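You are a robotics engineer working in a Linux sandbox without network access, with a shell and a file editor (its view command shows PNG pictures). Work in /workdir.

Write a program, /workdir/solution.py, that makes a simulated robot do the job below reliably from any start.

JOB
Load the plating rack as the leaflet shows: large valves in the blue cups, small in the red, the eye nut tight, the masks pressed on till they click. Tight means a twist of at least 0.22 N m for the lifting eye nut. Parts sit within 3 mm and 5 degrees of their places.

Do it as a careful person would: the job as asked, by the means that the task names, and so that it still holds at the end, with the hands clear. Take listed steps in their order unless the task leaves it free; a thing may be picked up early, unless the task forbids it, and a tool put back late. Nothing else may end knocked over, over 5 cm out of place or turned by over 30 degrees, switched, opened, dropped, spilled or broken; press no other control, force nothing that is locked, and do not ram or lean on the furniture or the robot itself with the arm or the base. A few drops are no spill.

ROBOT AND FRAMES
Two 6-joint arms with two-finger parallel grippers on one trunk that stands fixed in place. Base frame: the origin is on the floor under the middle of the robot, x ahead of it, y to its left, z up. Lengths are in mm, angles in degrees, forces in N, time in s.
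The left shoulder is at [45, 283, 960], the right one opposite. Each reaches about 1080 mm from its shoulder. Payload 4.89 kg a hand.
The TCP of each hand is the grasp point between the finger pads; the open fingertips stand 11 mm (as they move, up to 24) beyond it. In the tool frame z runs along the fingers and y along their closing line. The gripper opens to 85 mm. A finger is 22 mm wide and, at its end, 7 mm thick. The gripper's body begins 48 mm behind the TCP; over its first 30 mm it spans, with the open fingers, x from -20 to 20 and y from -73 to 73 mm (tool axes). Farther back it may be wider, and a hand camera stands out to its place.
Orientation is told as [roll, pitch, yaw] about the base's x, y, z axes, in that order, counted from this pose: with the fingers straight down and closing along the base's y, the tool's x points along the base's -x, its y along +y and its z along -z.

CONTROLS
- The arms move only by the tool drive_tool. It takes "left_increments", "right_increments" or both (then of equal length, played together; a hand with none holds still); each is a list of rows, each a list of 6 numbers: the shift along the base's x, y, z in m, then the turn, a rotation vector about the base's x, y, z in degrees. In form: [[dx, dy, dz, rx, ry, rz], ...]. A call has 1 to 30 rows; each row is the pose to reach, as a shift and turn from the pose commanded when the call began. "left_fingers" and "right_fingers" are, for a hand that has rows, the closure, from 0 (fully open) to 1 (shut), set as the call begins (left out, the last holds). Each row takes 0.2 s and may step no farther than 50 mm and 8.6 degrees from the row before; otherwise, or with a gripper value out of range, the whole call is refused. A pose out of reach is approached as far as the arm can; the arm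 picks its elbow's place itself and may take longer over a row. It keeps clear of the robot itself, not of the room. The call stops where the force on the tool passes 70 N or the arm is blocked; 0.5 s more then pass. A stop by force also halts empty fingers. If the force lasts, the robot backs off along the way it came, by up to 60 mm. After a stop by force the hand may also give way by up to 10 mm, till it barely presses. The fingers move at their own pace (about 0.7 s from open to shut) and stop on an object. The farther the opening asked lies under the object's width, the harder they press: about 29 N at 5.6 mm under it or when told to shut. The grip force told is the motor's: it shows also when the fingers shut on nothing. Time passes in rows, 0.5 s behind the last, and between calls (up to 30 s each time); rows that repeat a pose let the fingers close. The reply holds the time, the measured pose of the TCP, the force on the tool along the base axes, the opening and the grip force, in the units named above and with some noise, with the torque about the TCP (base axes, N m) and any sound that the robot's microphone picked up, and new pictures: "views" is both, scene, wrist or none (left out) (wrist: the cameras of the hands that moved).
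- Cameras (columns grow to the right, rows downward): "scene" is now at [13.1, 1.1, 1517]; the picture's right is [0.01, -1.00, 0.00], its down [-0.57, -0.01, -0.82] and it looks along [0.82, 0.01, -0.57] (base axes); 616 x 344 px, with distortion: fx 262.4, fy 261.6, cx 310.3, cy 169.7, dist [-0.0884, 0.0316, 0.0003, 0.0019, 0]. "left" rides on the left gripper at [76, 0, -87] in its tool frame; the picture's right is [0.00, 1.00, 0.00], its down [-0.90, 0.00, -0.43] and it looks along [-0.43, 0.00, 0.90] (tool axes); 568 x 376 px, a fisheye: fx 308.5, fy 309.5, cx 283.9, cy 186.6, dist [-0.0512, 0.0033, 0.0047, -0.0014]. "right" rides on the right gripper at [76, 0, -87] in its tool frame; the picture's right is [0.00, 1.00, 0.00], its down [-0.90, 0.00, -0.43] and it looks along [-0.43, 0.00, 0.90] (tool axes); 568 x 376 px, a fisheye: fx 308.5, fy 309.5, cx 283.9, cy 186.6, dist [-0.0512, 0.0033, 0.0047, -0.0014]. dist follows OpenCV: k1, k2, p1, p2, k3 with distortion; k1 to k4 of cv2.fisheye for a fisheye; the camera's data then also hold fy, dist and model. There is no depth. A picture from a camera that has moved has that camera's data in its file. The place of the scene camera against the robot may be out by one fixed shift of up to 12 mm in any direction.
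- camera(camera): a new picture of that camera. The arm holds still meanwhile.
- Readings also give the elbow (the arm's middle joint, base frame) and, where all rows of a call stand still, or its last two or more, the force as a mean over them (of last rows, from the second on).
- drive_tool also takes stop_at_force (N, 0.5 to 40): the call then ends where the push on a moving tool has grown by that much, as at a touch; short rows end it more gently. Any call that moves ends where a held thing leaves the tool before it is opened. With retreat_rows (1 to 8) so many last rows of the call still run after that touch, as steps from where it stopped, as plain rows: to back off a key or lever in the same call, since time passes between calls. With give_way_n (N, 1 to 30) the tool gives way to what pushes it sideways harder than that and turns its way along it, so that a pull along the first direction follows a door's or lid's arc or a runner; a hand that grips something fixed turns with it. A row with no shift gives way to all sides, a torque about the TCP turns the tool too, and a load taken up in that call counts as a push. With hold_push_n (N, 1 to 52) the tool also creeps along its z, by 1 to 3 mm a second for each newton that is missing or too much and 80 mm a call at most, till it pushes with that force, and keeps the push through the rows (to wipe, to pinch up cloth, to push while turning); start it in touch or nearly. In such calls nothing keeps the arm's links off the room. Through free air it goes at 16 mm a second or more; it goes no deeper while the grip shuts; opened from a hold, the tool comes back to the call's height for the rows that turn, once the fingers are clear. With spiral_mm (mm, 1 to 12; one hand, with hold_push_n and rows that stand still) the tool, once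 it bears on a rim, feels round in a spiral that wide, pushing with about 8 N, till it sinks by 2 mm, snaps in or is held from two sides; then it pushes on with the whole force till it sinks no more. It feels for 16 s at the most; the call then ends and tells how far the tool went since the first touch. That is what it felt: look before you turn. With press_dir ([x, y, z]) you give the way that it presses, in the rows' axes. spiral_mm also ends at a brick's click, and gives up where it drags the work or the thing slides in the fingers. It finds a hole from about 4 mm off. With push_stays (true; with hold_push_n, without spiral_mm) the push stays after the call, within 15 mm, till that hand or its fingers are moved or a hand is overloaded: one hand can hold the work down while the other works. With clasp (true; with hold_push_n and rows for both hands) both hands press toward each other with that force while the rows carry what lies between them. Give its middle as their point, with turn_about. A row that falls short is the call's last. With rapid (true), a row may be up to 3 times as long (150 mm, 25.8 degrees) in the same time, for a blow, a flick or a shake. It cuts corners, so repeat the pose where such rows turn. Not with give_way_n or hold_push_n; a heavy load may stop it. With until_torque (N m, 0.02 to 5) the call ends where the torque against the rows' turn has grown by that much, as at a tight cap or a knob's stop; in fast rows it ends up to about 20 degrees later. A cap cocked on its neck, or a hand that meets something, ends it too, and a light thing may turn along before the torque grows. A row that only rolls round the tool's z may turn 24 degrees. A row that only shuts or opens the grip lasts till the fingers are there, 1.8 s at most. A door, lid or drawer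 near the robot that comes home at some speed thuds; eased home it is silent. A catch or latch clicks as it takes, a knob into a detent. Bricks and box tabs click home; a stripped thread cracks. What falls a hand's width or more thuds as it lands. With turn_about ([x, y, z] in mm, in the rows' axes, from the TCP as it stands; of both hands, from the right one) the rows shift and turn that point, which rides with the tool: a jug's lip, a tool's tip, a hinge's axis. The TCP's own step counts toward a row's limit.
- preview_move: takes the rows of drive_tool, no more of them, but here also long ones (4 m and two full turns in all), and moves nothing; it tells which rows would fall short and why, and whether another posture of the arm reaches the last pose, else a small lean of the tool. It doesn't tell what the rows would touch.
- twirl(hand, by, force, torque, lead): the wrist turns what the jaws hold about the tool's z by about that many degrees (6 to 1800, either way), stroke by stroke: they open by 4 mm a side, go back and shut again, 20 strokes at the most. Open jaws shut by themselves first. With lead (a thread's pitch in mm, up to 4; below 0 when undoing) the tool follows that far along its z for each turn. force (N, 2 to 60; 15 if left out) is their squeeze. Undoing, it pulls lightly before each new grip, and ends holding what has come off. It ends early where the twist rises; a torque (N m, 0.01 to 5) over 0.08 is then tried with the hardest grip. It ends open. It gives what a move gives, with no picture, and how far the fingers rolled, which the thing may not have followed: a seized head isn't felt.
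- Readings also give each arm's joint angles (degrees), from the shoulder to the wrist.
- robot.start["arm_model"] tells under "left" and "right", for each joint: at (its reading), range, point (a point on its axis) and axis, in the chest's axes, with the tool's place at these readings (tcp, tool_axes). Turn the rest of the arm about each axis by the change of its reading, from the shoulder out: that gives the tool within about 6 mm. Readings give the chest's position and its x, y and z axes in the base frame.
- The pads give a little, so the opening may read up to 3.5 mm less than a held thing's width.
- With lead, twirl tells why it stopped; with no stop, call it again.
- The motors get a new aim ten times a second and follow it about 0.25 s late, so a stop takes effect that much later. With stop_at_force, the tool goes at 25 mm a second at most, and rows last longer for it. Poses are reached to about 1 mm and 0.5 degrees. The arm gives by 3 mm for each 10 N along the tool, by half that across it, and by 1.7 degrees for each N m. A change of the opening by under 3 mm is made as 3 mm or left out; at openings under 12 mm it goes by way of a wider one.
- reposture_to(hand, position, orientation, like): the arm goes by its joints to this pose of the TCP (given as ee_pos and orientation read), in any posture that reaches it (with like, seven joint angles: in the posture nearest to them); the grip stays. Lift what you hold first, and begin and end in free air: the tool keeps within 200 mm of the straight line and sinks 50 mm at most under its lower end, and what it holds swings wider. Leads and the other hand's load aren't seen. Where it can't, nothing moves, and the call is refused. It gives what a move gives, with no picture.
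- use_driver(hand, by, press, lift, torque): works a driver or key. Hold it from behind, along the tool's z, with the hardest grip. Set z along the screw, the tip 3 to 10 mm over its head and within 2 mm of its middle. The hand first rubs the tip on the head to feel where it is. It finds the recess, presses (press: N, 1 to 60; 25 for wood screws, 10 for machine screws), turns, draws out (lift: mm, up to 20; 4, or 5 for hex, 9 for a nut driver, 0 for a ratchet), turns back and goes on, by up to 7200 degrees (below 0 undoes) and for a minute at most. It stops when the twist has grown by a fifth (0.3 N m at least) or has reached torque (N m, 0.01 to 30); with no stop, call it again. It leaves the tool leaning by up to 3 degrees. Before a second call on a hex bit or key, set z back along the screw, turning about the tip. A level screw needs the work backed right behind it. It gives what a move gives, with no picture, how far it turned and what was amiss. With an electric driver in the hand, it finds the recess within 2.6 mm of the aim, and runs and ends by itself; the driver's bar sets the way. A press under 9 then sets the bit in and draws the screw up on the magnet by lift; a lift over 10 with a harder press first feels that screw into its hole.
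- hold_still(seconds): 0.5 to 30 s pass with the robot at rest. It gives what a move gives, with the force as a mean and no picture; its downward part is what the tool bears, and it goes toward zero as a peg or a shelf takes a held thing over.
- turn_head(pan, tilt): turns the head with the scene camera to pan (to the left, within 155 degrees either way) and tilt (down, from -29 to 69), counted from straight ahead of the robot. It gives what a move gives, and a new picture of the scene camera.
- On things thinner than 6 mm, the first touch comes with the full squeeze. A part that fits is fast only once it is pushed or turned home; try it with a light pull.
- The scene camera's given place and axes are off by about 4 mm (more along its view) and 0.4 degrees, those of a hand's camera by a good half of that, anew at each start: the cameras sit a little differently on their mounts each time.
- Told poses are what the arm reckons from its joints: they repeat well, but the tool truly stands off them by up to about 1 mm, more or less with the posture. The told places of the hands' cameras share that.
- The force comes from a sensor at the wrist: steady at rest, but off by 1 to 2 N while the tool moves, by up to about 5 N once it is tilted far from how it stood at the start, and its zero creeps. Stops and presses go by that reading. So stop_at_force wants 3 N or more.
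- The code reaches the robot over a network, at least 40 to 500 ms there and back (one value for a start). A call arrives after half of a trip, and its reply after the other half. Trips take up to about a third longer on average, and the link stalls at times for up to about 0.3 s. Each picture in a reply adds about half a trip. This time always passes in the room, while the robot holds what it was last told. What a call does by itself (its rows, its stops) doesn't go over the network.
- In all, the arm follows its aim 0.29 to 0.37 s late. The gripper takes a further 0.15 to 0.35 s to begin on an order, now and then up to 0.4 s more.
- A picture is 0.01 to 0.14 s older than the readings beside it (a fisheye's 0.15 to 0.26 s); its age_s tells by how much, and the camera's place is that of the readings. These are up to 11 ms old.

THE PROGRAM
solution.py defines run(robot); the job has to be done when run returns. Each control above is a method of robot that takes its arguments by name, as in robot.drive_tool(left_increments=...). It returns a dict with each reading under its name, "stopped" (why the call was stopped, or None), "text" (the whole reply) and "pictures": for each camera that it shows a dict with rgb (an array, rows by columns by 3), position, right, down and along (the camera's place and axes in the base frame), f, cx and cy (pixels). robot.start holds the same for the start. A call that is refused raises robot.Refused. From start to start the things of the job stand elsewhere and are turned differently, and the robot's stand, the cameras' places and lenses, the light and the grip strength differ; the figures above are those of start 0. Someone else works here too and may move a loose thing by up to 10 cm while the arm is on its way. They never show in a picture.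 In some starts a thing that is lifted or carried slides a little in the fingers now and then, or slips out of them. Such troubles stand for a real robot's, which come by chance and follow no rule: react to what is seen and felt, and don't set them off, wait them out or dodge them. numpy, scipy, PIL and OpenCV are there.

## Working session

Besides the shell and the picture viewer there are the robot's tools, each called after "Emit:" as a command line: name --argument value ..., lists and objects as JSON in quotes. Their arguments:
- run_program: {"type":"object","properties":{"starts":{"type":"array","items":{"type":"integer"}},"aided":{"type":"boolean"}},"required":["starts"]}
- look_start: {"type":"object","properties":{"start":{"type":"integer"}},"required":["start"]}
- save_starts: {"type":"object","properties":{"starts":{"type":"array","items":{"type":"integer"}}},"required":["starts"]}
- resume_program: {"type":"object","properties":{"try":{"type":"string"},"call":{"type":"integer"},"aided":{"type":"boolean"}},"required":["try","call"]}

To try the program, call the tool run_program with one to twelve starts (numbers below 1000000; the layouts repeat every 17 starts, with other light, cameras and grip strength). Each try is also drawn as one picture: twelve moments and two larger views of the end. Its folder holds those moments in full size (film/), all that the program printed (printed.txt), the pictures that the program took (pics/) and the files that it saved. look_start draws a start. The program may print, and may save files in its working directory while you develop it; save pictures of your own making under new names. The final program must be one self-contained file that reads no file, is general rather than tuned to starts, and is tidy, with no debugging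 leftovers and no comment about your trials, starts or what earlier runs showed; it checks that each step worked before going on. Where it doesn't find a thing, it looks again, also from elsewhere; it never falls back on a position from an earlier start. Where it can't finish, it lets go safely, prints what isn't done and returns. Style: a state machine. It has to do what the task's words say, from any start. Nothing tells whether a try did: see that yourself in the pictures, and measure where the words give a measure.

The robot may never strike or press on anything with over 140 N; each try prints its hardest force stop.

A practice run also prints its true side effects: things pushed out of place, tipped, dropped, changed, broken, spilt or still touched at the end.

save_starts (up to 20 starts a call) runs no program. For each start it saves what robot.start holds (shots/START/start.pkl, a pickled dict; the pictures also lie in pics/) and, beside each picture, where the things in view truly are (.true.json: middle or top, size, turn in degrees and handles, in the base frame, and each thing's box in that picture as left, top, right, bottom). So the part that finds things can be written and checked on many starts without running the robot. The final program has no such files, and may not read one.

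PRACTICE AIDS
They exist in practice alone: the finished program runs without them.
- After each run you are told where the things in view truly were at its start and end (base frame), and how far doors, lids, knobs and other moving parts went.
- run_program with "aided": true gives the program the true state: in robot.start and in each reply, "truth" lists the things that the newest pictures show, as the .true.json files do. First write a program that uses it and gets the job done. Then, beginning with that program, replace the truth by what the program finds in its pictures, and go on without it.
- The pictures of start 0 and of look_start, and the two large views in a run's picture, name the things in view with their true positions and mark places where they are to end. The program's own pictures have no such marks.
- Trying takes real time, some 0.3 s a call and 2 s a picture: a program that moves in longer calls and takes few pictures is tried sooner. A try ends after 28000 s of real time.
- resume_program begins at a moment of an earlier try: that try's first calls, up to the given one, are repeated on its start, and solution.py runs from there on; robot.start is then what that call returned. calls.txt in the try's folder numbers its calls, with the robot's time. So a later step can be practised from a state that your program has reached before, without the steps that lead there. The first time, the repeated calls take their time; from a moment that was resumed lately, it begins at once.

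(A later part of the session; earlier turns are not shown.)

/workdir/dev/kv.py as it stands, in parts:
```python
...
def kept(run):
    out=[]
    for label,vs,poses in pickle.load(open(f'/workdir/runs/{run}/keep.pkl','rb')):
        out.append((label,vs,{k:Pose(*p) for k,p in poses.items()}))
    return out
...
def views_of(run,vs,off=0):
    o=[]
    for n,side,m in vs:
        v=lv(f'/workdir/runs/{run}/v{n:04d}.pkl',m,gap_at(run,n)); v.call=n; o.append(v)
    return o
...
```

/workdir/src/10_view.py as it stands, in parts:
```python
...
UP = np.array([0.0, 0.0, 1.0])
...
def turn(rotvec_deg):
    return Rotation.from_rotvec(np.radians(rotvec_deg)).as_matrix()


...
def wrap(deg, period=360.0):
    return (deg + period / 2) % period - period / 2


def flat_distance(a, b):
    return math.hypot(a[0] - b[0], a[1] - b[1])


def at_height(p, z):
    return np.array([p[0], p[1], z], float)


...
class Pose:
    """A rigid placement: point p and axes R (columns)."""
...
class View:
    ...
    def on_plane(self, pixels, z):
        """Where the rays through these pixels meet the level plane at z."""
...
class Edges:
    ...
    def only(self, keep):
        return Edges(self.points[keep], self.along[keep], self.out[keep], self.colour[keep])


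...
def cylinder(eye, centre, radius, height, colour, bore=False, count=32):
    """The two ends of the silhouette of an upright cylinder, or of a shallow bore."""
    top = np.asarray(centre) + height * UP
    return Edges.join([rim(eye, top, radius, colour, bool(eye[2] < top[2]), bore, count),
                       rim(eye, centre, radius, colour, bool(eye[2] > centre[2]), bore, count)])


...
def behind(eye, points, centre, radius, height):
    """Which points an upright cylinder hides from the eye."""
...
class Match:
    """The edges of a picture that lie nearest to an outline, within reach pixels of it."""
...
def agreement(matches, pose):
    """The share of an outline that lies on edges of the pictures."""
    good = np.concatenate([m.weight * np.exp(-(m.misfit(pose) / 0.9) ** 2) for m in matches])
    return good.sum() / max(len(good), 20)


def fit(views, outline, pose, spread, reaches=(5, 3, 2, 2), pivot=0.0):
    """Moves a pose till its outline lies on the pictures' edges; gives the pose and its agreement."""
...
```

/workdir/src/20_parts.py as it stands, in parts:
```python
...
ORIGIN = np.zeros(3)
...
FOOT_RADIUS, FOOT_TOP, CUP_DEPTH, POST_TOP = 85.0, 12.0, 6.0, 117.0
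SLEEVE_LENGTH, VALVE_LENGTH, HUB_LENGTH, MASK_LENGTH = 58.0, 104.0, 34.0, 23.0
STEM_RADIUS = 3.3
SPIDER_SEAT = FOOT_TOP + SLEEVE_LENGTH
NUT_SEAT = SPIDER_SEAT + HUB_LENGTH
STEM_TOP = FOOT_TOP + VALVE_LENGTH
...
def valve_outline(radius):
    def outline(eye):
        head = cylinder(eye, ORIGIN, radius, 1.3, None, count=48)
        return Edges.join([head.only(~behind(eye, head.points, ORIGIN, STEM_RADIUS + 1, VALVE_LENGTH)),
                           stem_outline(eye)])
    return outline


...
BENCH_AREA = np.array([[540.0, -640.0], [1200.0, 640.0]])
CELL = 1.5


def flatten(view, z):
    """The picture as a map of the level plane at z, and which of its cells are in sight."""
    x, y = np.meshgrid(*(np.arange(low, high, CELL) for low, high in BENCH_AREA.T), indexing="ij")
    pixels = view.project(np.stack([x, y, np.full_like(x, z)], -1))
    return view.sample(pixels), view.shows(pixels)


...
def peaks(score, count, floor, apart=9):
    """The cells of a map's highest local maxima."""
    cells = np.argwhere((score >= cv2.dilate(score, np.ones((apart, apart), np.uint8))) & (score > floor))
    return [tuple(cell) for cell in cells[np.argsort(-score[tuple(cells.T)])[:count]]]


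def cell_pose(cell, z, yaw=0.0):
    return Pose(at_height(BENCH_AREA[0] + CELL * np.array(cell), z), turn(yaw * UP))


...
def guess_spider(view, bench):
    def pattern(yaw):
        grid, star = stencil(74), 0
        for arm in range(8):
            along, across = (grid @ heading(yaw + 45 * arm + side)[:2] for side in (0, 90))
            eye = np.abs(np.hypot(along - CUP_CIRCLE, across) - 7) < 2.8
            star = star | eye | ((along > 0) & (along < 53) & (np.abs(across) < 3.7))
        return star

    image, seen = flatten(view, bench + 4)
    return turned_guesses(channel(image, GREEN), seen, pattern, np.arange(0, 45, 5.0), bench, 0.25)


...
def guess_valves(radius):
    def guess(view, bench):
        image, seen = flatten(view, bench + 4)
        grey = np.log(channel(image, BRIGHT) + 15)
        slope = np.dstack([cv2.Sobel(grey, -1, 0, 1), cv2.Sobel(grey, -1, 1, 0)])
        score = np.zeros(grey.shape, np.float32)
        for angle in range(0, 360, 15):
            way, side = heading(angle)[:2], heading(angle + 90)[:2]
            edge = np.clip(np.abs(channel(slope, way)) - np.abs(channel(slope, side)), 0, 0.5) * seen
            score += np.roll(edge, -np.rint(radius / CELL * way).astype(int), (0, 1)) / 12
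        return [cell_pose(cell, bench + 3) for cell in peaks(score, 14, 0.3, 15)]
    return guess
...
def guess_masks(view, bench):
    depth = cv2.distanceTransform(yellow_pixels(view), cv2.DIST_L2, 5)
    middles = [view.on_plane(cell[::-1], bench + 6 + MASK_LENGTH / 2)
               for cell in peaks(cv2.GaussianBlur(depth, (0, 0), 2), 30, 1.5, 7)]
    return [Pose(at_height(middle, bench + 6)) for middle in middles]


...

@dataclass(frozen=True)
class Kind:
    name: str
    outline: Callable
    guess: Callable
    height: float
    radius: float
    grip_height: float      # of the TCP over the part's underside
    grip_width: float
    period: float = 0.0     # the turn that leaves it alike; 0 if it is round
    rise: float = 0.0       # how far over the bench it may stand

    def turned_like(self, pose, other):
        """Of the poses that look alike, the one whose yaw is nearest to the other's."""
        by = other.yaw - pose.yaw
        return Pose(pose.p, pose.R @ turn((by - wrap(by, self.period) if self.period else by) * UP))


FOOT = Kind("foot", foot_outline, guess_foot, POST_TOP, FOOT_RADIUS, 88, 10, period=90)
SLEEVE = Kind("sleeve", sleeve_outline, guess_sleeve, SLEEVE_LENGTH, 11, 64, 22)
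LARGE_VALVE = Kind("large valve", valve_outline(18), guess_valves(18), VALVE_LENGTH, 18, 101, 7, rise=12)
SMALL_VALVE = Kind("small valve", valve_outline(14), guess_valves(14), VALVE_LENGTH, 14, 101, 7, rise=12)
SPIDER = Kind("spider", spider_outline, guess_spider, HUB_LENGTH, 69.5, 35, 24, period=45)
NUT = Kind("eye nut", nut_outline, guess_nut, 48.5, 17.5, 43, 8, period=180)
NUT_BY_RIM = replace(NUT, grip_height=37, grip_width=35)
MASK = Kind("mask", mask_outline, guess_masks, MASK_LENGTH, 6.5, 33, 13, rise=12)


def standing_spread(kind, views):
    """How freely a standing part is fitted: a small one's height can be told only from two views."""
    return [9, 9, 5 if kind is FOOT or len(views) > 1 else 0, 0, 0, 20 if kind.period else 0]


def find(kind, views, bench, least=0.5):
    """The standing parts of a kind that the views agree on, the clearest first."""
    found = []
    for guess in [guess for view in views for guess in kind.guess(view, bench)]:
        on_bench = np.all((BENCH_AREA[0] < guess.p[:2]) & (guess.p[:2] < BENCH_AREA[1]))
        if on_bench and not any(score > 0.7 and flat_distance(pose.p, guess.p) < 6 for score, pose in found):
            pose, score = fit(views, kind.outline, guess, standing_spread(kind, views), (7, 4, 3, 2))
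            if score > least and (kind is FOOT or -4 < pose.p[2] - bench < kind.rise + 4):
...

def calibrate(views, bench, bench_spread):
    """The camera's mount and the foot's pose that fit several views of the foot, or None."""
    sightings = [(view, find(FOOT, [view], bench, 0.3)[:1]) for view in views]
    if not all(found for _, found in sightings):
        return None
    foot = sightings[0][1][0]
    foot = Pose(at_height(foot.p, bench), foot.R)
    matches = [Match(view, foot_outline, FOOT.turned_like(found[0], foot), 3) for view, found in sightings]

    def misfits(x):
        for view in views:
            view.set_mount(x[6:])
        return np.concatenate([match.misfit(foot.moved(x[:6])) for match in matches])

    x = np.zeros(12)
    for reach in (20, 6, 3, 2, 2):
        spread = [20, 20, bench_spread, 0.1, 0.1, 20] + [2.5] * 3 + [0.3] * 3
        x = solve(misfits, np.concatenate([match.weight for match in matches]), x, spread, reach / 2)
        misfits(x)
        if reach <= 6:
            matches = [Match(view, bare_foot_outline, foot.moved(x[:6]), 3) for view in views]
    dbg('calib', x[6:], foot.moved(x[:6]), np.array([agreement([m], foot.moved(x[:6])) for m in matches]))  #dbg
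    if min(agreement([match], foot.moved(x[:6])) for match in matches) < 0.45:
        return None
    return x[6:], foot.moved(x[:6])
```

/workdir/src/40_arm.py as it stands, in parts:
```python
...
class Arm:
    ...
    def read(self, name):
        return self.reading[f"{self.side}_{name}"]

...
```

View /workdir/pics/a.png

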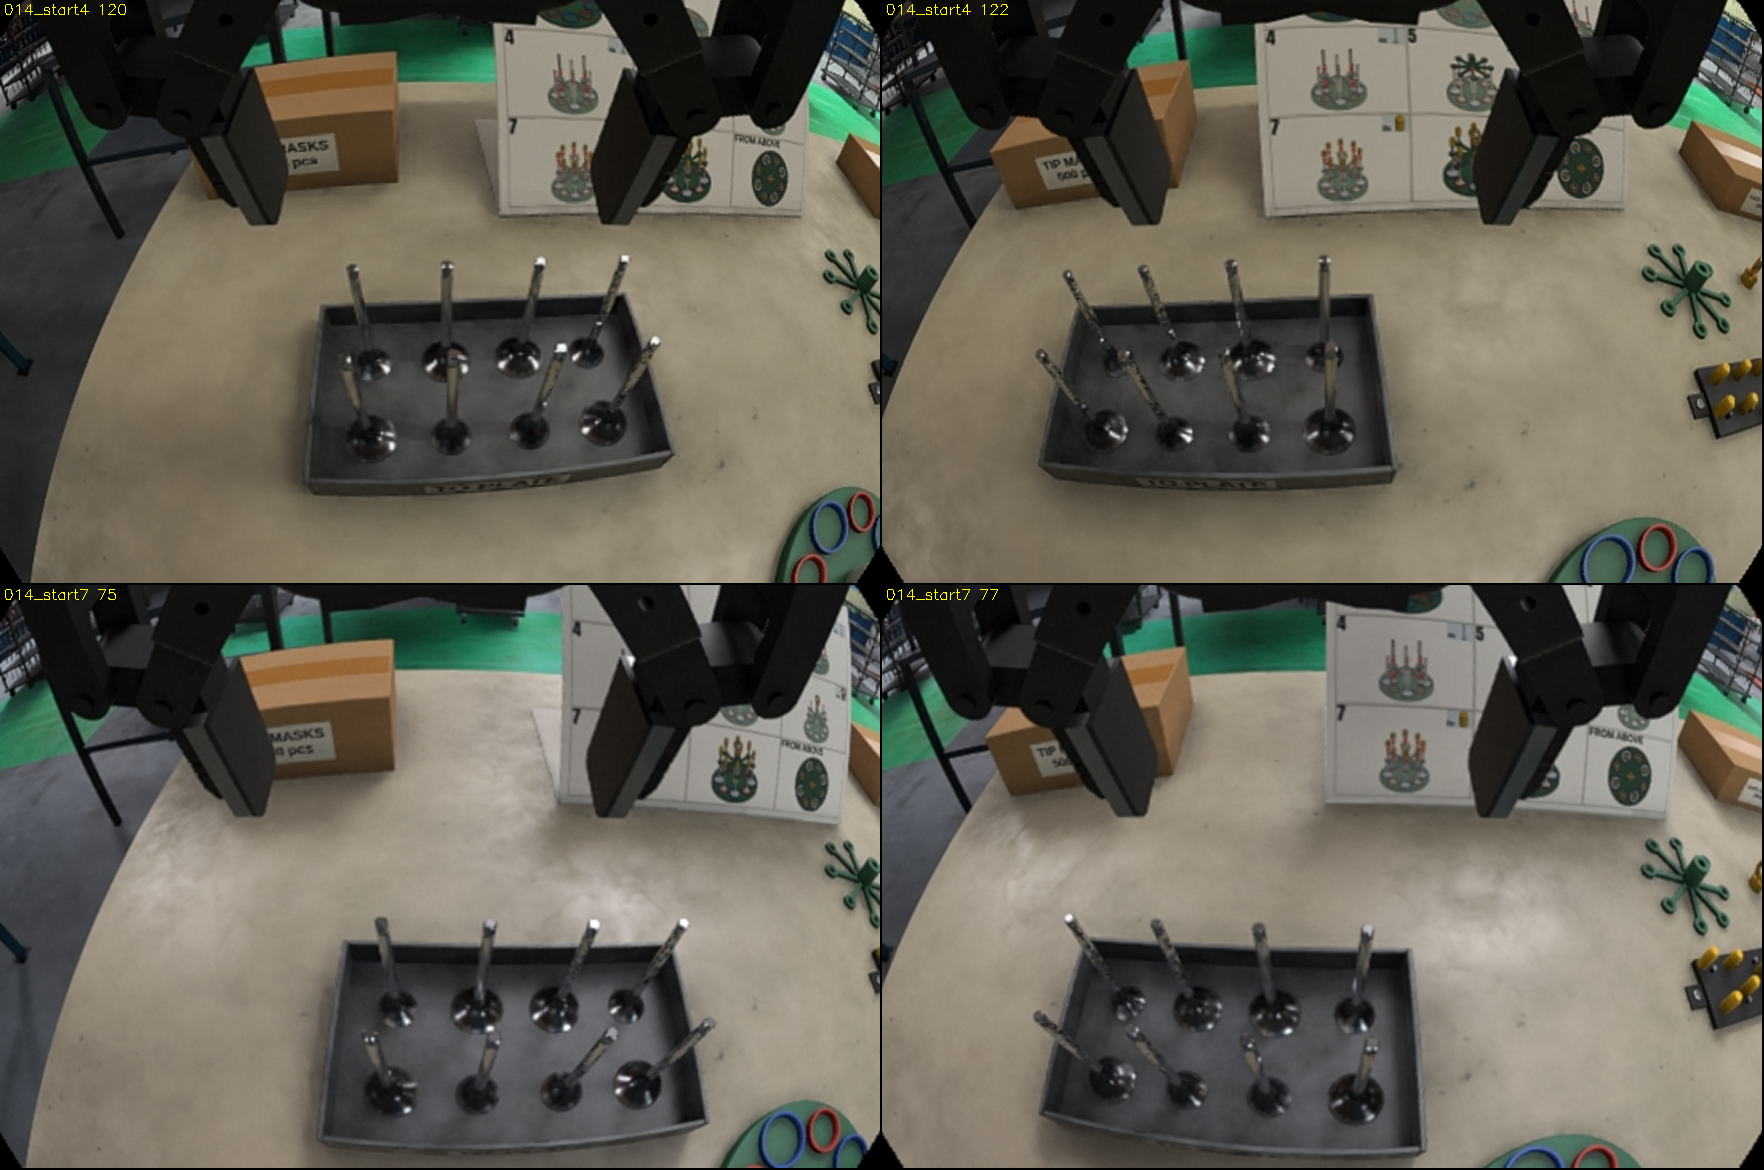

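```bash
cd /workdir; cat > dev/t9.py <<'E'
import sys; A=sys.argv[1:]; sys.argv=sys.argv[:1]
exec(open('/workdir/dev/kv.py').read())
def part_score(views,outline,pose): return agreement([Match(v,outline,pose,2) for v in views],pose)
def head(r): return lambda eye: (lambda h: h.only(~behind(eye,h.points,ORIGIN,4.3,104)))(cylinder(eye,ORIGIN,r,1.3,None,count=48))
for run in A:
    for label,vs,P in kept(run):
        if not (label.startswith('close') and 'valve' in label): continue
        views=views_of(run,vs); T=[t for v in views for t in v.truth or [] if 'valve' in t['name']]
        p0=P['part']; t=min(T,key=lambda t:flat_distance(t['centre'],p0.p))
        s=f"{run} {vs[0][0]} {label[6:11]} true{t['size'][0]} z{t['foot_top_z'][0]} est {p0.p[2]:.1f} |"
        for kind,r in((LARGE_VALVE,18),(SMALL_VALVE,14)):
            for z in (744,740):
                p,sc=fit(views,kind.outline,Pose(at_height(p0.p,z)),[9,9,0,0,0,0],(4,3,2,2))
                s+=f' {kind.name[0]}{z}: {sc:.2f} h{part_score(views,head(r),p):.2f}'
        print(s)
E
python dev/t9.py 014_start3 014_start4 014_start6 014_start7; grep -h "close" runs/014*/log.txt | grep -v valve | awk '{print $3,$4,$(NF-7),$0}' | cut -c1-150 | sed 's/  */ /g' | head -60
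```

```text
014_start3 82 large true36.0 z744.0 est 743.5 | l744: 0.62 h0.65 l740: 0.50 h0.58 s744: 0.45 h0.36 s740: 0.41 h0.35
014_start3 103 large true36.0 z744.0 est 745.0 | l744: 0.58 h0.63 l740: 0.44 h0.51 s744: 0.41 h0.29 s740: 0.37 h0.37
014_start3 124 large true36.0 z744.0 est 743.5 | l744: 0.65 h0.66 l740: 0.54 h0.65 s744: 0.46 h0.33 s740: 0.41 h0.39
014_start4 130 large true36.0 z744.0 est 744.3 | l744: 0.72 h0.76 l740: 0.55 h0.62 s744: 0.44 h0.27 s740: 0.41 h0.39
014_start4 151 large true36.0 z744.0 est 743.0 | l744: 0.71 h0.72 l740: 0.58 h0.59 s744: 0.49 h0.34 s740: 0.44 h0.34
014_start4 172 large true36.0 z744.0 est 742.3 | l744: 0.63 h0.68 l740: 0.61 h0.64 s744: 0.41 h0.32 s740: 0.39 h0.31
014_start4 193 large true36.0 z744.0 est 744.3 | l744: 0.61 h0.52 l740: 0.45 h0.42 s744: 0.51 h0.35 s740: 0.39 h0.21
014_start4 219 small true28.0 z744.0 est 742.0 | l744: 0.25 h0.01 l740: 0.27 h0.01 s744: 0.66 h0.71 s740: 0.65 h0.72
014_start4 240 small true28.0 z744.0 est 744.5 | l744: 0.33 h0.01 l740: 0.29 h0.01 s744: 0.71 h0.69 s740: 0.58 h0.62
014_start4 261 small true28.0 z744.0 est 743.5 | l744: 0.34 h0.01 l740: 0.32 h0.01 s744: 0.80 h0.79 s740: 0.66 h0.68
014_start4 306 small true28.0 z744.0 est 742.0 | l744: 0.25 h0.01 l740: 0.25 h0.01 s744: 0.58 h0.57 s740: 0.59 h0.59
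014_start6 82 large true36.0 z744.0 est 742.8 | l744: 0.70 h0.74 l740: 0.59 h0.70 s744: 0.39 h0.28 s740: 0.35 h0.30
014_start6 103 large true36.0 z744.0 est 743.5 | l744: 0.55 h0.53 l740: 0.46 h0.50 s744: 0.41 h0.30 s740: 0.32 h0.26
014_start6 124 large true36.0 z744.0 est 743.8 | l744: 0.59 h0.61 l740: 0.48 h0.53 s744: 0.43 h0.32 s740: 0.33 h0.27
014_start6 149 large true36.0 z744.0 est 741.3 | l744: 0.47 h0.47 l740: 0.53 h0.52 s744: 0.38 h0.29 s740: 0.39 h0.28
014_start6 170 small true28.0 z744.0 est 742.3 | l744: 0.29 h0.05 l740: 0.23 h0.05 s744: 0.61 h0.66 s740: 0.59 h0.65
014_start6 191 small true28.0 z744.0 est 743.1 | l744: 0.29 h0.04 l740: 0.21 h0.06 s744: 0.62 h0.61 s740: 0.54 h0.60
014_start6 212 small true28.0 z744.0 est 742.9 | l744: 0.29 h0.03 l740: 0.26 h0.02 s744: 0.67 h0.69 s740: 0.62 h0.69
014_start6 238 small true28.0 z744.0 est 743.4 | l744: 0.30 h0.03 l740: 0.24 h0.03 s744: 0.54 h0.47 s740: 0.45 h0.48
014_start7 80 large true36.0 z744.0 est 742.7 | l744: 0.72 h0.78 l740: 0.63 h0.67 s744: 0.46 h0.31 s740: 0.46 h0.32
014_start7 101 large true36.0 z744.0 est 744.0 | l744: 0.72 h0.77 l740: 0.56 h0.64 s744: 0.47 h0.34 s740: 0.45 h0.37
014_start7 127 large true36.0 z744.0 est 743.8 | l744: 0.73 h0.77 l740: 0.58 h0.62 s744: 0.48 h0.34 s740: 0.46 h0.35
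014_start7 148 large true36.0 z744.0 est 744.3 | l744: 0.76 h0.76 l740: 0.53 h0.61 s744: 0.54 h0.37 s740: 0.45 h0.34
014_start7 169 small true28.0 z744.0 est 744.4 | l744: 0.34 h0.01 l740: 0.29 h0.02 s744: 0.84 h0.85 s740: 0.60 h0.64
014_start7 190 small true28.0 z744.0 est 744.1 | l744: 0.35 h0.02 l740: 0.31 h0.01 s744: 0.84 h0.88 s740: 0.63 h0.72
014_start7 211 small true28.0 z744.0 est 744.2 | l744: 0.26 h0.02 l740: 0.25 h0.12 s744: 0.77 h0.89 s740: 0.63 h0.72
014_start7 232 small true28.0 z744.0 est 744.4 | l744: 0.29 h0.03 l740: 0.24 h0.08 s744: 0.75 h0.80 s740: 0.52 h0.61
foot <[902.71 TRUE [8] close foot <[902.71 -0.11 738.81] y28.2 l0.0> 0.76 TRUE [900.0, 0.0, 798.0] z[740.0, 857.0] y-84.0 t0
sleeve <[ TRUE [55] close sleeve <[ 845.77 -342.09 741.19] y0.0 l0.0> 0.62 TRUE [847.0, -341.0, 769.0] z[740.0, 798.0] y-103.0 t0
foot <[921.89 TRUE [8] close foot <[921.89 4.05 732.63] y24.4 l0.0> 0.73 TRUE [918.0, 0.0, 798.0] z[740.0, 857.0] y-88.0 t0
foot <[744.12 TRUE [51] close foot <[744.12 -48.38 731.98] y23.6 l0.0> 0.79 TRUE [742.0, -51.0, 798.0] z[740.0, 857.0] y-89.0 t0
sleeve <[ TRUE [98] close sleeve <[ 875.15 -331.9 740.55] y0.0 l0.0> 0.7 TRUE [876.0, -333.0, 769.0] z[740.0, 798.0] y-78.0 t0
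spider <[ TRUE [334] close spider <[ 992.5 -190.47 740.76] y27.2 l0.0> 0.82 TRUE [993.0, -192.0, 757.0] z[740.0, 774.0] y-85.0 t0
eye nut nut [357] close eye nut <[1004.87 -324.2 738.91] y18.1 l0.0> 0.66 None
eye nut <[ [373] close eye nut <[ 674.76 -199.39 739.74] y18.2 l0.0> 0.51 None
mask <[ TRUE [457] close mask <[ 827.8 -279.59 748.46] y0.0 l0.0> 0.91 TRUE [828.0, -281.0, 759.0] z[748.0, 771.0] y-81.0 t0
mask <[ TRUE [484] close mask <[ 838.51 -181.37 747.8 ] y0.0 l0.0> 0.9 TRUE [839.0, -183.0, 759.0] z[748.0, 771.0] y-82.0 t0
mask <[ TRUE [511] close mask <[ 828.1 -220.12 747.96] y0.0 l0.0> 0.94 TRUE [828.0, -221.0, 759.0] z[748.0, 771.0] y-94.0 t0
mask <[ TRUE [537] close mask <[ 874.45 -193.93 748.67] y0.0 l0.0> 0.85 TRUE [875.0, -195.0, 759.0] z[748.0, 771.0] y-90.0 t0
mask <[ TRUE [563] close mask <[ 875.46 -233.48 746.69] y0.0 l0.0> 0.86 TRUE [875.0, -235.0, 759.0] z[748.0, 771.0] y-90.0 t0
mask <[ TRUE [590] close mask <[ 841.84 -141.93 747.68] y0.0 l0.0> 0.83 TRUE [842.0, -143.0, 759.0] z[748.0, 771.0] y-92.0 t0
mask <[ TRUE [617] close mask <[ 874.99 -153.27 747.09] y0.0 l0.0> 0.82 TRUE [875.0, -155.0, 759.0] z[748.0, 771.0] y-90.0 t0
mask <[ TRUE [643] close mask <[ 875.24 -285.17 748.29] y0.0 l0.0> 0.85 TRUE [876.0, -286.0, 759.0] z[748.0, 771.0] y-92.0 t0
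foot <[914.14 TRUE [8] close foot <[914.14 -2.15 737.36] y20.1 l0.0> 0.74 TRUE [913.0, -1.0, 798.0] z[740.0, 857.0] y-92.0 t0
sleeve <[ TRUE [55] close sleeve <[ 981.04 -336.99 740.02] y0.0 l0.0> 0.5 TRUE [983.0, -337.0, 769.0] z[740.0, 798.0] y-100.0 t0
spider <[ TRUE [266] close spider <[ 963.18 -196.47 740.44] y23.5 l0.0> 0.78 TRUE [965.0, -197.0, 757.0] z[740.0, 774.0] y-89.0 t0
eye nut <[ [371] close eye nut <[ 892.26 -355.73 738.91] y26.6 l0.0> 0.55 None
mask <[ TRUE [457] close mask <[ 833.68 -194.78 748.08] y0.0 l0.0> 0.9 TRUE [835.0, -195.0, 759.0] z[748.0, 771.0] y-90.0 t0
mask <[ TRUE [484] close mask <[ 826.68 -227.48 749.33] y0.0 l0.0> 0.92 TRUE [829.0, -227.0, 759.0] z[748.0, 771.0] y-89.0 t0
mask <[ TRUE [510] close mask <[ 833.35 -274.52 748.53] y0.0 l0.0> 0.91 TRUE [835.0, -275.0, 759.0] z[748.0, 771.0] y-90.0 t0
mask <[ TRUE [540] close mask <[ 870.68 -245.18 748.02] y0.0 l0.0> 0.86 TRUE [847.0, -283.0, 754.0] z[745.0, 764.0] y-124.0 t90
mask <[ TRUE [567] close mask <[ 833.73 -143.57 747.91] y0.0 l0.0> 0.88 TRUE [835.0, -144.0, 759.0] z[748.0, 771.0] y-88.0 t0
mask <[ TRUE [594] close mask <[ 873.75 -194.85 748.32] y0.0 l0.0> 0.84 TRUE [872.0, -145.0, 759.0] z[748.0, 771.0] y-90.0 t0
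mask <[ TRUE [620] close mask <[ 864.77 -282.15 748.46] y0.0 l0.0> 0.73 TRUE [847.0, -283.0, 754.0] z[745.0, 764.0] y-124.0 t90
mask <[ TRUE [647] close mask <[ 870.6 -145.34 748.12] y0.0 l0.0> 0.8 TRUE [872.0, -145.0, 759.0] z[748.0, 771.0] y-90.0 t0
mask <[ TRUE [680] close mask <[ 849.08 -286.57 738.79] y0.0 l0.0> 0.31 TRUE [847.0, -283.0, 754.0] z[745.0, 764.0] y-124.0 t90
mask <[ TRUE [691] close mask <[ 849.81 -286.1 737.62] y0.0 l0.0> 0.46 TRUE [847.0, -283.0, 754.0] z[745.0, 764.0] y-124.0 t90
foot <[895.54 TRUE [8] close foot <[895.54 3.47 742.66] y15.4 l0.0> 0.73 TRUE [897.0, 3.0, 798.0] z[740.0, 857.0] y-97.0 t0
sleeve <[ TRUE [55] close sleeve <[ 912. -322.41 740.81] y0.0 l0.0> 0.69 TRUE [913.0, -323.0, 769.0] z[740.0, 798.0] y-93.0 t0
spider <[ TRUE [260] close spider <[ 985.8 -189.27 741.21] y29.7 l0.0> 0.83 TRUE [987.0, -190.0, 757.0] z[740.0, 774.0] y-83.0 t0
eye nut <[ [281] close eye nut <[ 980.75 -331.96 741.37] y148.9 l0.0> 0.73 None
eye nut <[ [297] close eye nut <[ 676.41 -200.23 740.98] y149.6 l0.0> 0.58 None
mask <[ TRUE [381] close mask <[ 830.72 -245.37 747.89] y0.0 l0.0> 0.93 TRUE [831.0, -246.0, 759.0] z[748.0, 771.0] y-93.0 t0
mask <[ TRUE [407] close mask <[ 861.58 -236.81 747.2 ] y0.0 l0.0> 0.93 TRUE [845.0, -196.0, 759.0] z[748.0, 771.0] y-95.0 t0
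mask <[ TRUE [440] close mask <[ 844.84 -194.92 748.86] y0.0 l0.0> 0.85 TRUE [845.0, -196.0, 759.0] z[748.0, 771.0] y-95.0 t0
mask <[ TRUE [472] close mask <[ 830.29 -282.66 749.14] y0.0 l0.0> 0.8 TRUE [831.0, -283.0, 759.0] z[748.0, 771.0] y-83.0 t0
mask <[ TRUE [498] close mask <[ 876. -183.3 748.98] y0.0 l0.0> 0.85 TRUE [876.0, -184.0, 759.0] z[748.0, 771.0] y-88.0 t0
mask <[ TRUE [524] close mask <[ 883.31 -144.62 748.52] y0.0 l0.0> 0.85 TRUE [884.0, -145.0, 759.0] z[748.0, 771.0] y-93.0 t0
mask <[ TRUE [550] close mask <[ 834.36 -154.36 748.69] y0.0 l0.0> 0.89 TRUE [835.0, -155.0, 759.0] z[748.0, 771.0] y-90.0 t0
mask <[ TRUE [576] close mask <[ 883.53 -283.13 748.28] y0.0 l0.0> 0.88 TRUE [884.0, -284.0, 759.0] z[748.0, 771.0] y-79.0 t0
```

```bash
cd /workdir; for k in sleeve "large valve" "small valve" spider "eye nut" mask; do echo "held $k: $(grep -h "held $k" runs/014*/log.txt | sed 's/.*shift \[[^]]*\] //' | awk '{print $1}' | sort -n | tr '\n' ' ')"; echo "seated $k: $(grep -h "seated $k" runs/014*/log.txt | sed 's/.*off \[[^]]*\] //' | awk '{print $1}' | sort -n | tr '\n' ' ')"; done; echo foot $(grep -h "\] foot " runs/014*/log.txt | awk '{print $NF}' | sort -n | head -12); cat runs/014_start7/printed.txt | tail -20; grep STATE runs/014_start7/log.txt | tr -s ' ' | tr '\n' ';' | cut -c1-2200
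```

```text
held sleeve: 0.61 0.64 0.69 0.7 0.7 0.73 0.75 0.76 
seated sleeve: 0.61 0.62 0.65 0.73 
held large valve: 0.48 0.53 0.54 0.56 0.58 0.59 0.6 0.62 0.63 0.64 0.65 0.68 0.68 0.69 0.7 0.7 0.71 0.71 0.72 0.72 0.73 0.74 0.77 0.78 0.78 0.8 0.82 0.82 0.86 0.86 
seated large valve: 0.58 0.59 0.61 0.65 0.7 0.75 0.79 0.8 0.81 0.82 0.82 0.83 0.83 0.85 0.9 
held small valve: 0.42 0.52 0.59 0.63 0.65 0.65 0.66 0.66 0.66 0.67 0.68 0.68 0.68 0.69 0.7 0.74 0.76 0.79 0.8 0.81 0.87 0.88 0.9 0.91 
seated small valve: 0.46 0.56 0.63 0.64 0.67 0.7 0.74 0.78 0.78 0.81 0.88 0.92 
held spider: 0.67 0.69 0.77 0.77 0.84 0.85 
seated spider: 0.61 0.65 0.67 
held eye nut: 0.45 0.47 0.51 0.54 0.6 0.65 
seated eye nut: 
held mask: 0.31 0.31 0.36 0.43 0.46 0.47 0.47 0.49 0.51 0.52 0.53 0.54 0.55 0.55 0.56 0.56 0.57 0.57 0.57 0.58 0.59 0.59 0.6 0.6 0.61 0.61 0.61 0.62 0.62 0.62 0.63 0.64 0.66 0.7 0.7 0.7 0.71 0.71 0.71 0.71 0.72 0.73 0.74 0.76 0.76 0.79 0.82 0.84 
seated mask: 0.02 0.02 0.05 0.15 0.53 0.59 0.62 0.63 0.64 0.65 0.7 0.7 0.74 0.79 0.83 0.83 0.84 0.86 0.87 0.88 0.88 0.89 0.91 0.92 0.92 0.93 0.95 
foot 0.44 0.46 0.47 0.48 0.49 0.49 0.5 0.5 0.5 0.5 0.51 0.51
PICK: the large valve is out of reach
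PICK: the large valve is out of reach
The rack is loaded.
calls 598 wall 1804
 [0] STATE FETCH_FOOT 0 wall 0; [17] STATE CALIBRATE 0 wall 40; [45] STATE PICK 0 wall 109; [59] STATE PLACE 0 wall 137; [69] STATE CHECK 0 wall 172; [71] STATE PICK 1 wall 175; [71] STATE RECOVER 1 wall 175; [73] STATE PICK 1 wall 180; [86] STATE PLACE 1 wall 204; [95] STATE CHECK 1 wall 225; [97] STATE PICK 2 wall 228; [107] STATE PLACE 2 wall 245; [116] STATE CHECK 2 wall 268; [118] STATE PICK 3 wall 272; [118] STATE RECOVER 3 wall 272; [120] STATE PICK 3 wall 275; [133] STATE PLACE 3 wall 300; [142] STATE CHECK 3 wall 320; [144] STATE PICK 4 wall 324; [154] STATE PLACE 4 wall 341; [163] STATE CHECK 4 wall 366; [165] STATE PICK 5 wall 370; [175] STATE PLACE 5 wall 386; [184] STATE CHECK 5 wall 408; [186] STATE PICK 6 wall 411; [196] STATE PLACE 6 wall 427; [205] STATE CHECK 6 wall 450; [207] STATE PICK 7 wall 453; [217] STATE PLACE 7 wall 469; [226] STATE CHECK 7 wall 491; [228] STATE PICK 8 wall 494; [238] STATE PLACE 8 wall 511; [247] STATE CHECK 8 wall 532; [249] STATE PICK 9 wall 535; [264] STATE PLACE 9 wall 564; [273] STATE CHECK 9 wall 590; [275] STATE PICK 10 wall 592; [301] STATE PLACE 10 wall 642; [310] STATE TIGHTEN 10 wall 697; [375] STATE PICK 11 wall 1206; [385] STATE PLACE 11 wall 1225; [394] STATE PRESS 11 wall 1256; [399] STATE CHECK 11 wall 1271; [401] STATE PICK 12 wall 1273; [411] STATE PLACE 12 wall 1290; [426] STATE PRESS 12 wall 1335; [432] STATE CHECK 12 wall 1360; [434] STATE PICK 13 wall 1363; [444] STATE PLACE 13 wall 1381; [459] STATE PRESS 13 wall 1449; [464] STATE CHECK 13 wall 1467; [466] STATE PICK 14 wall 1469; [476] STATE PLACE 14 wall 1488; [485] STATE PRESS 14 wall 1517; [490] STATE CHECK 14 wall 1534; [492] STATE PICK 15 wall 1536; [502] STATE PLACE 15 wall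 1551; [511] STATE PRESS 15 wall 1581; [516] STATE CHECK 15 wall 1597; [518] STATE PICK 16 wall 1599; [528] STATE PLACE 16 wall 1617; [537] STATE PRESS 16 wall 1649; [542] STATE CHECK 16 wall 1668; [544] STATE PICK 17 wall 1670; [554] STATE PLACE 17 wall 1687; [563] STATE PRESS 17 wall 1718; [568] STATE CHECK 17 wall 1735; [570] STATE PICK 18 wall 1738; [580] STATE PLACE 18 wall 1753; [589] STATE PRESS 18 wall 1782; [594] STATE CHECK 18 wall 1799; [596] STATE FINISH 19 w
```

```bash
cd /workdir; cp -r src dev/src_old2; python - <<'E'
import re
p='src/20_parts.py'; s=open(p).read()
a=s.index('@dataclass(frozen=True)\nclass Kind'); b=s.index('def calibrate(')
s=s[:a]+'''@dataclass(frozen=True)
class Kind:
    name: str
    outline: Callable
    guess: Callable
    height: float
    radius: float
    grip_height: float      # of the TCP over the part's underside
    grip_width: float
    least: float = 0.4      # the agreement from which it counts as seen
    period: float = 0.0     # the turn that leaves it alike; 0 if it is round
    shelf: float = 0.0      # the height of the tray or plate that it comes on

    def turned_like(self, pose, other):
        """Of the poses that look alike, the one whose yaw is nearest to the other's."""
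        by = other.yaw - pose.yaw
        return Pose(pose.p, pose.R @ turn((by - wrap(by, self.period) if self.period else by) * UP))


FOOT = Kind("foot", foot_outline, guess_foot, POST_TOP, FOOT_RADIUS, 88, 10, least=0.3, period=90)
SLEEVE = Kind("sleeve", sleeve_outline, guess_sleeve, SLEEVE_LENGTH, 11, 64, 22)
LARGE_VALVE = Kind("large valve", valve_outline(18), guess_valves(18), VALVE_LENGTH, 18, 101, 7, shelf=TRAY_FLOOR)
SMALL_VALVE = Kind("small valve", valve_outline(14), guess_valves(14), VALVE_LENGTH, 14, 101, 7, shelf=TRAY_FLOOR)
SPIDER = Kind("spider", spider_outline, guess_spider, HUB_LENGTH, 69.5, 35, 24, least=0.5, period=45)
NUT = Kind("eye nut", nut_outline, guess_nut, 48.5, 17.5, 43, 8, least=0.36, period=180)
NUT_BY_RIM = replace(NUT, grip_height=37, grip_width=35)
MASK = Kind("mask", mask_outline, guess_masks, MASK_LENGTH, 6.5, 33, 13, least=0.56, shelf=PLATE_TOP)
VALVES = (LARGE_VALVE, SMALL_VALVE)
PARTS = (SLEEVE, *VALVES, SPIDER, NUT, MASK)


@dataclass(frozen=True, eq=False)
class Part:
    """A part as it was seen."""
    kind: Kind
    pose: Pose
    score: float = 1.0

    @property
    def is_seen(self):
        return self.score > self.kind.least

    def overlaps(self, other):
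        cores = [12 if part.kind is SPIDER else part.kind.radius for part in (self, other)]
        return flat_distance(self.pose.p, other.pose.p) < 0.8 * sum(cores)


def fit_standing(kind, views, guess, bench):
    """A part standing near a guess, on the bench or on its shelf."""
    spread = np.array([9, 9, 5 if kind is FOOT or len(views) > 1 else 0, 0, 0, 20 if kind.period else 0])
    pose, score = fit(views, kind.outline, guess, spread, (7, 4, 3, 2))
    if kind is FOOT:
        return Part(kind, pose, score)
    level = min((bench, bench + kind.shelf), key=lambda z: abs(pose.p[2] - z) + 0.75 * abs(guess.p[2] - z))
    if abs(pose.p[2] - level) > 5 or score < 0.8 * kind.least:
        return Part(kind, pose, 0.0)
    settled, second = fit(views, kind.outline, Pose(at_height(pose.p, level), pose.R), spread * [1, 1, 0, 1, 1, 1])
    score = max(score, second)
    if kind in VALVES:
        score = min(score, 0.1 + agreement([Match(view, stem_outline, pose, 2) for view in views], pose))
    return Part(kind, settled, score)


def distinct(parts):
    """Of parts seen in one place, only the first."""
    kept = []
    for part in parts:
        if not any(part.overlaps(other) for other in kept):
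            kept.append(part)
    return kept


def find(kinds, views, bench):
    """The standing parts that the views agree on, the clearest first."""
    found = []
    for kind in kinds:
        for guess in [guess for view in views for guess in kind.guess(view, bench)]:
            if in_reach(guess.p) and not any(part.score > 0.7 and flat_distance(part.pose.p, guess.p) < 6
                                             for part in found):
                found.append(fit_standing(kind, views, guess, bench))
    return distinct(sorted((part for part in found if part.is_seen), key=lambda part: -part.score))


'''+s[b:]
s=s.replace('''    sightings = [(view, find(FOOT, [view], bench, 0.3)[:1]) for view in views]
    if not all(found for _, found in sightings):
        return None
    foot = sightings[0][1][0]
    foot = Pose(at_height(foot.p, bench), foot.R)
    matches = [Match(view, foot_outline, FOOT.turned_like(found[0], foot), 3) for view, found in sightings]
''','''    sightings = [find([FOOT], [view], bench) for view in views]
    if not all(sightings):
        return None
    poses = [found[0].pose for found in sightings]
    foot = Pose(at_height(poses[0].p, bench), poses[0].R)
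    matches = [Match(view, foot_outline, FOOT.turned_like(pose, foot), 3) for view, pose in zip(views, poses)]
''')
s=s.replace("STEM_RADIUS = 3.3\n","STEM_RADIUS = 3.3\nTRAY_FLOOR, PLATE_TOP = 4.0, 8.0\n")
s=s.replace('''CELL = 1.5

''','''CELL = 1.5


def in_reach(point):
    return 540 < point[0] < 1110 and abs(point[1]) < 640

''',1)
s=s.replace("image, seen = flatten(view, bench + 4)\n        grey","image, seen = flatten(view, bench + TRAY_FLOOR)\n        grey")
s=s.replace("return [cell_pose(cell, bench + 3) for cell in peaks(score, 14, 0.3, 15)]","return [cell_pose(cell, bench + TRAY_FLOOR) for cell in peaks(score, 14, 0.3, 15)]")
s=s.replace("view.on_plane(cell[::-1], bench + 6 + MASK_LENGTH / 2)","view.on_plane(cell[::-1], bench + PLATE_TOP + 10)").replace("Pose(at_height(middle, bench + 6))","Pose(at_height(middle, bench + PLATE_TOP))")
open(p,'w').write(s)
E
cat > dev/t10.py <<'E'
import sys,time; A=sys.argv[1:]; sys.argv=sys.argv[:1]
exec(open('/workdir/dev/kv.py').read())
for run in A:
    seen=set()
    for label,vs,P in kept(run):
        if label!='survey' or vs[0][1] in seen: continue
        seen.add(vs[0][1])
        views=views_of(run,vs); T=[t for v in views for t in v.truth or []]
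        t0=time.time(); F=find(PARTS,views,740); print(run,vs[0][:2],f'{time.time()-t0:.1f}s')
        for q in F:
            t=min(T,key=lambda t:flat_distance(t['centre'],q.pose.p)) if T else None
            print('  ',q.kind.name,q.pose.p,f'{q.score:.2f}',(t['name'],t['size'][0],np.round(q.pose.p[:2]-t['centre'][:2],1)) if T and flat_distance(t['centre'],q.pose.p)<6 else '??')
E
python dev/t10.py 014_start3 014_start4 014_start6 014_start7
```

```text
014_start3 (48, 'right') 1.4s
   mask [ 825.61 -155.39  748.  ] 0.88 ('tip mask', 13.0, array([-0.4, -0.4]))
   mask [ 841.79 -185.43  748.  ] 0.88 ('tip mask', 13.0, array([-0.2, -0.4]))
   mask [ 840.94 -214.66  748.  ] 0.85 ('tip mask', 13.0, array([-0.1, -0.7]))
   spider [ 979.12 -190.44  740.  ] 0.79 ('stem spider', 130.0, array([-0.9, -0.4]))
   mask [ 870.9  -227.07  748.  ] 0.75 ??
   mask [ 874.71 -195.66  748.  ] 0.75 ??
   mask [ 842.85 -273.27  748.  ] 0.75 ('tip mask', 13.0, array([-1.2, -0.3]))
   sleeve [ 845.79 -341.28  740.  ] 0.74 ('spacer sleeve', 22.0, array([-1.2, -0.3]))
   mask [ 875.86 -284.95  748.  ] 0.69 ??
   mask [ 880.79 -142.88  748.  ] 0.60 ('tip mask', 13.0, array([-0.2,  0.1]))
   eye nut [1007.67 -342.24  740.  ] 0.51 ??
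014_start3 (77, 'left') 1.4s
   mask [ 827.64 -156.    748.  ] 0.93 ('tip mask', 13.0, array([ 1.6, -1. ]))
   spider [ 980.83 -190.13  740.  ] 0.72 ('stem spider', 130.0, array([ 0.8, -0.1]))
   large valve [908.48 288.2  744.  ] 0.67 ('unplated intake valve', 36.0, array([1.5, 0.2]))
   small valve [854.04 194.71 744.  ] 0.66 ('unplated exhaust valve', 28.0, array([1. , 0.7]))
   large valve [881.33 241.44 744.  ] 0.61 ('unplated intake valve', 36.0, array([1.3, 0.4]))
   small valve [935.48 335.19 744.  ] 0.60 ('unplated exhaust valve', 28.0, array([1.5, 1.2]))
   small valve [829.19 271.41 744.  ] 0.59 ('unplated exhaust valve', 28.0, array([1.2, 0.4]))
   large valve [802.42 224.33 744.  ] 0.57 ('unplated intake valve', 36.0, array([1.4, 0.3]))
   small valve [856.12 318.13 744.  ] 0.57 ('unplated exhaust valve', 28.0, array([1.1, 0.1]))
   large valve [883.17 365.21 744.  ] 0.54 ('unplated intake valve', 36.0, array([1.2, 1.2]))
014_start4 (91, 'right') 1.4s
   mask [ 827.44 -279.5   748.  ] 0.90 ('tip mask', 13.0, array([-0.6,  1.5]))
   mask [ 842.42 -141.76  748.  ] 0.87 ('tip mask', 13.0, array([0.4, 1.2]))
   spider [ 993.36 -191.29  740.  ] 0.86 ('stem spider', 130.0, array([0.4, 0.7]))
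   mask [ 838.59 -181.61  748.  ] 0.84 ('tip mask', 13.0, array([-0.4,  1.4]))
   mask [ 828.19 -220.31  748.  ] 0.83 ('tip mask', 13.0, array([0.2, 0.7]))
   mask [ 874.73 -234.12  748.  ] 0.78 ??
   sleeve [ 874.97 -331.89  740.  ] 0.76 ('spacer sleeve', 22.0, array([-1. ,  1.1]))
   mask [ 875.24 -153.93  748.  ] 0.76 ('tip mask', 13.0, array([0.2, 1.1]))
   mask [ 875.02 -193.99  748.  ] 0.75 ??
   mask [ 875.09 -284.8   748.  ] 0.70 ??
   eye nut [1005.43 -326.18  740.  ] 0.56 ??
   small valve [932.7  221.13 740.  ] 0.52 ??
   sleeve [ 970.17 -202.06  740.  ] 0.40 ??
014_start4 (120, 'left') 1.5s
   mask [ 844.1  -146.28  748.  ] 0.92 ('tip mask', 13.0, array([ 2.1, -3.3]))
   eye nut [1011.06 -333.33  740.  ] 0.88 ??
   mask [ 877.7  -158.56  748.  ] 0.87 ('tip mask', 13.0, array([ 2.7, -3.6]))
   mask [ 841.39 -188.78  748.  ] 0.76 ??
   spider [ 996.53 -194.27  740.  ] 0.75 ('stem spider', 130.0, array([ 3.5, -2.3]))
   small valve [925.85 207.45 744.  ] 0.63 ('unplated exhaust valve', 28.0, array([ 0.8, -0.6]))
   small valve [862.28 258.22 744.  ] 0.63 ('unplated exhaust valve', 28.0, array([ 0.3, -0.8]))
   large valve [918.6  315.71 744.  ] 0.61 ('unplated intake valve', 36.0, array([-0.4, -0.3]))
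   small valve [858.78 312.14 744.  ] 0.61 ('unplated exhaust valve', 28.0, array([-0.2,  0.1]))
   large valve [864.9  204.17 744.  ] 0.60 ('unplated intake valve', 36.0, array([-0.1, -0.8]))
   large valve [921.89 261.83 744.  ] 0.58 ('unplated intake valve', 36.0, array([-0.1, -0.2]))
   large valve [854.7  365.55 744.  ] 0.46 ('unplated intake valve', 36.0, array([-1.3, -0.4]))
   small valve [915.81 369.9  744.  ] 0.45 ('unplated exhaust valve', 28.0, array([-0.2, -0.1]))
014_start6 (48, 'right') 1.4s
   mask [ 826.68 -226.61  748.  ] 0.86 ('tip mask', 13.0, array([-2.3,  0.4]))
   mask [ 832.88 -274.14  748.  ] 0.85 ('tip mask', 13.0, array([-2.1,  0.9]))
   mask [ 864.22 -281.33  748.  ] 0.84 ??
   mask [ 833.22 -193.95  748.  ] 0.83 ('tip mask', 13.0, array([-1.8,  1. ]))
   spider [ 962.62 -195.51  740.  ] 0.82 ('stem spider', 130.0, array([-2.4,  1.5]))
   mask [ 869.7  -244.91  748.  ] 0.78 ??
   mask [ 872.97 -194.17  748.  ] 0.77 ??
   sleeve [ 979.98 -336.32  740.  ] 0.75 ('spacer sleeve', 22.0, array([-3. ,  0.7]))
   mask [ 833.5  -143.08  748.  ] 0.72 ('tip mask', 13.0, array([-1.5,  0.9]))
   mask [ 870.4 -144.7  748. ] 0.65 ('tip mask', 13.0, array([-1.6,  0.3]))
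   eye nut [ 892.63 -355.78  740.  ] 0.42 ??
014_start6 (77, 'left') 1.4s
   mask [ 834.8  -145.31  748.  ] 0.85 ('tip mask', 13.0, array([-0.2, -1.3]))
   mask [ 872.06 -146.79  748.  ] 0.81 ('tip mask', 13.0, array([ 0.1, -1.8]))
   spider [ 964.23 -196.92  740.  ] 0.77 ('stem spider', 130.0, array([-0.8,  0.1]))
   large valve [862.59 191.01 744.  ] 0.66 ('unplated intake valve', 36.0, array([0.6, 0. ]))
   small valve [831.92 294.56 744.  ] 0.61 ('unplated exhaust valve', 28.0, array([ 0.9, -0.4]))
   large valve [888.76 311.64 744.  ] 0.60 ('unplated intake valve', 36.0, array([-0.2, -0.4]))
   large valve [904.22 259.96 744.  ] 0.60 ('unplated intake valve', 36.0, array([ 0.2, -0. ]))
   small valve [919.26 208.16 744.  ] 0.60 ('unplated exhaust valve', 28.0, array([-0.7, -0.8]))
   small valve [847.36 242.95 744.  ] 0.58 ('unplated exhaust valve', 28.0, array([ 0.4, -0.1]))
   small valve [873.08 363.28 744.  ] 0.49 ('unplated exhaust valve', 28.0, array([ 0.1, -0.7]))
   large valve [816.32 346.25 744.  ] 0.49 ('unplated intake valve', 36.0, array([ 0.3, -0.8]))
014_start7 (48, 'right') 1.4s
   mask [ 829.52 -282.26  748.  ] 0.88 ('tip mask', 13.0, array([-1.5,  0.7]))
   mask [ 834.45 -153.92  748.  ] 0.87 ('tip mask', 13.0, array([-0.6,  1.1]))
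   mask [ 830.08 -245.32  748.  ] 0.85 ('tip mask', 13.0, array([-0.9,  0.7]))
   spider [ 986.21 -189.29  740.  ] 0.84 ('stem spider', 130.0, array([-0.8,  0.7]))
   sleeve [ 911.58 -322.42  740.  ] 0.83 ('spacer sleeve', 22.0, array([-1.4,  0.6]))
   mask [ 860.7  -236.91  748.  ] 0.83 ??
   mask [ 883.35 -144.11  748.  ] 0.82 ('tip mask', 13.0, array([-0.7,  0.9]))
   mask [ 844.77 -194.77  748.  ] 0.80 ('tip mask', 13.0, array([-0.2,  1.2]))
   mask [ 875.79 -182.98  748.  ] 0.78 ??
   mask [ 882.71 -283.19  748.  ] 0.67 ??
   eye nut [ 981.29 -333.43  740.  ] 0.63 ??
014_start7 (75, 'left') 1.4s
   mask [ 836.39 -156.24  748.  ] 0.95 ('tip mask', 13.0, array([ 1.4, -1.2]))
   mask [ 877.9  -184.95  748.  ] 0.92 ??
   mask [ 884.9  -145.97  748.  ] 0.91 ('tip mask', 13.0, array([ 0.9, -1. ]))
   spider [ 987.93 -190.08  740.  ] 0.76 ('stem spider', 130.0, array([ 0.9, -0.1]))
   large valve [810.25 185.25 744.  ] 0.75 ('unplated intake valve', 36.0, array([0.3, 0.3]))
   small valve [811.   239.31 744.  ] 0.71 ('unplated exhaust valve', 28.0, array([-0. ,  0.3]))
   small valve [812.01 293.41 744.  ] 0.70 ('unplated exhaust valve', 28.0, array([0. , 0.4]))
   mask [ 844.14 -186.18  748.  ] 0.69 ??
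   large valve [871.32 238.16 744.  ] 0.68 ('unplated intake valve', 36.0, array([0.3, 0.2]))
   small valve [870.31 184.01 744.  ] 0.67 ('unplated exhaust valve', 28.0, array([0.3, 0. ]))
   large valve [872.18 292.33 744.  ] 0.64 ('unplated intake valve', 36.0, array([0.2, 0.3]))
   mask [ 979.08 -316.85  748.  ] 0.57 ??
   small valve [873.33 346.44 744.  ] 0.56 ('unplated exhaust valve', 28.0, array([0.3, 0.4]))
   large valve [812.94 347.27 744.  ] 0.50 ('unplated intake valve', 36.0, array([-0.1,  0.3]))
```

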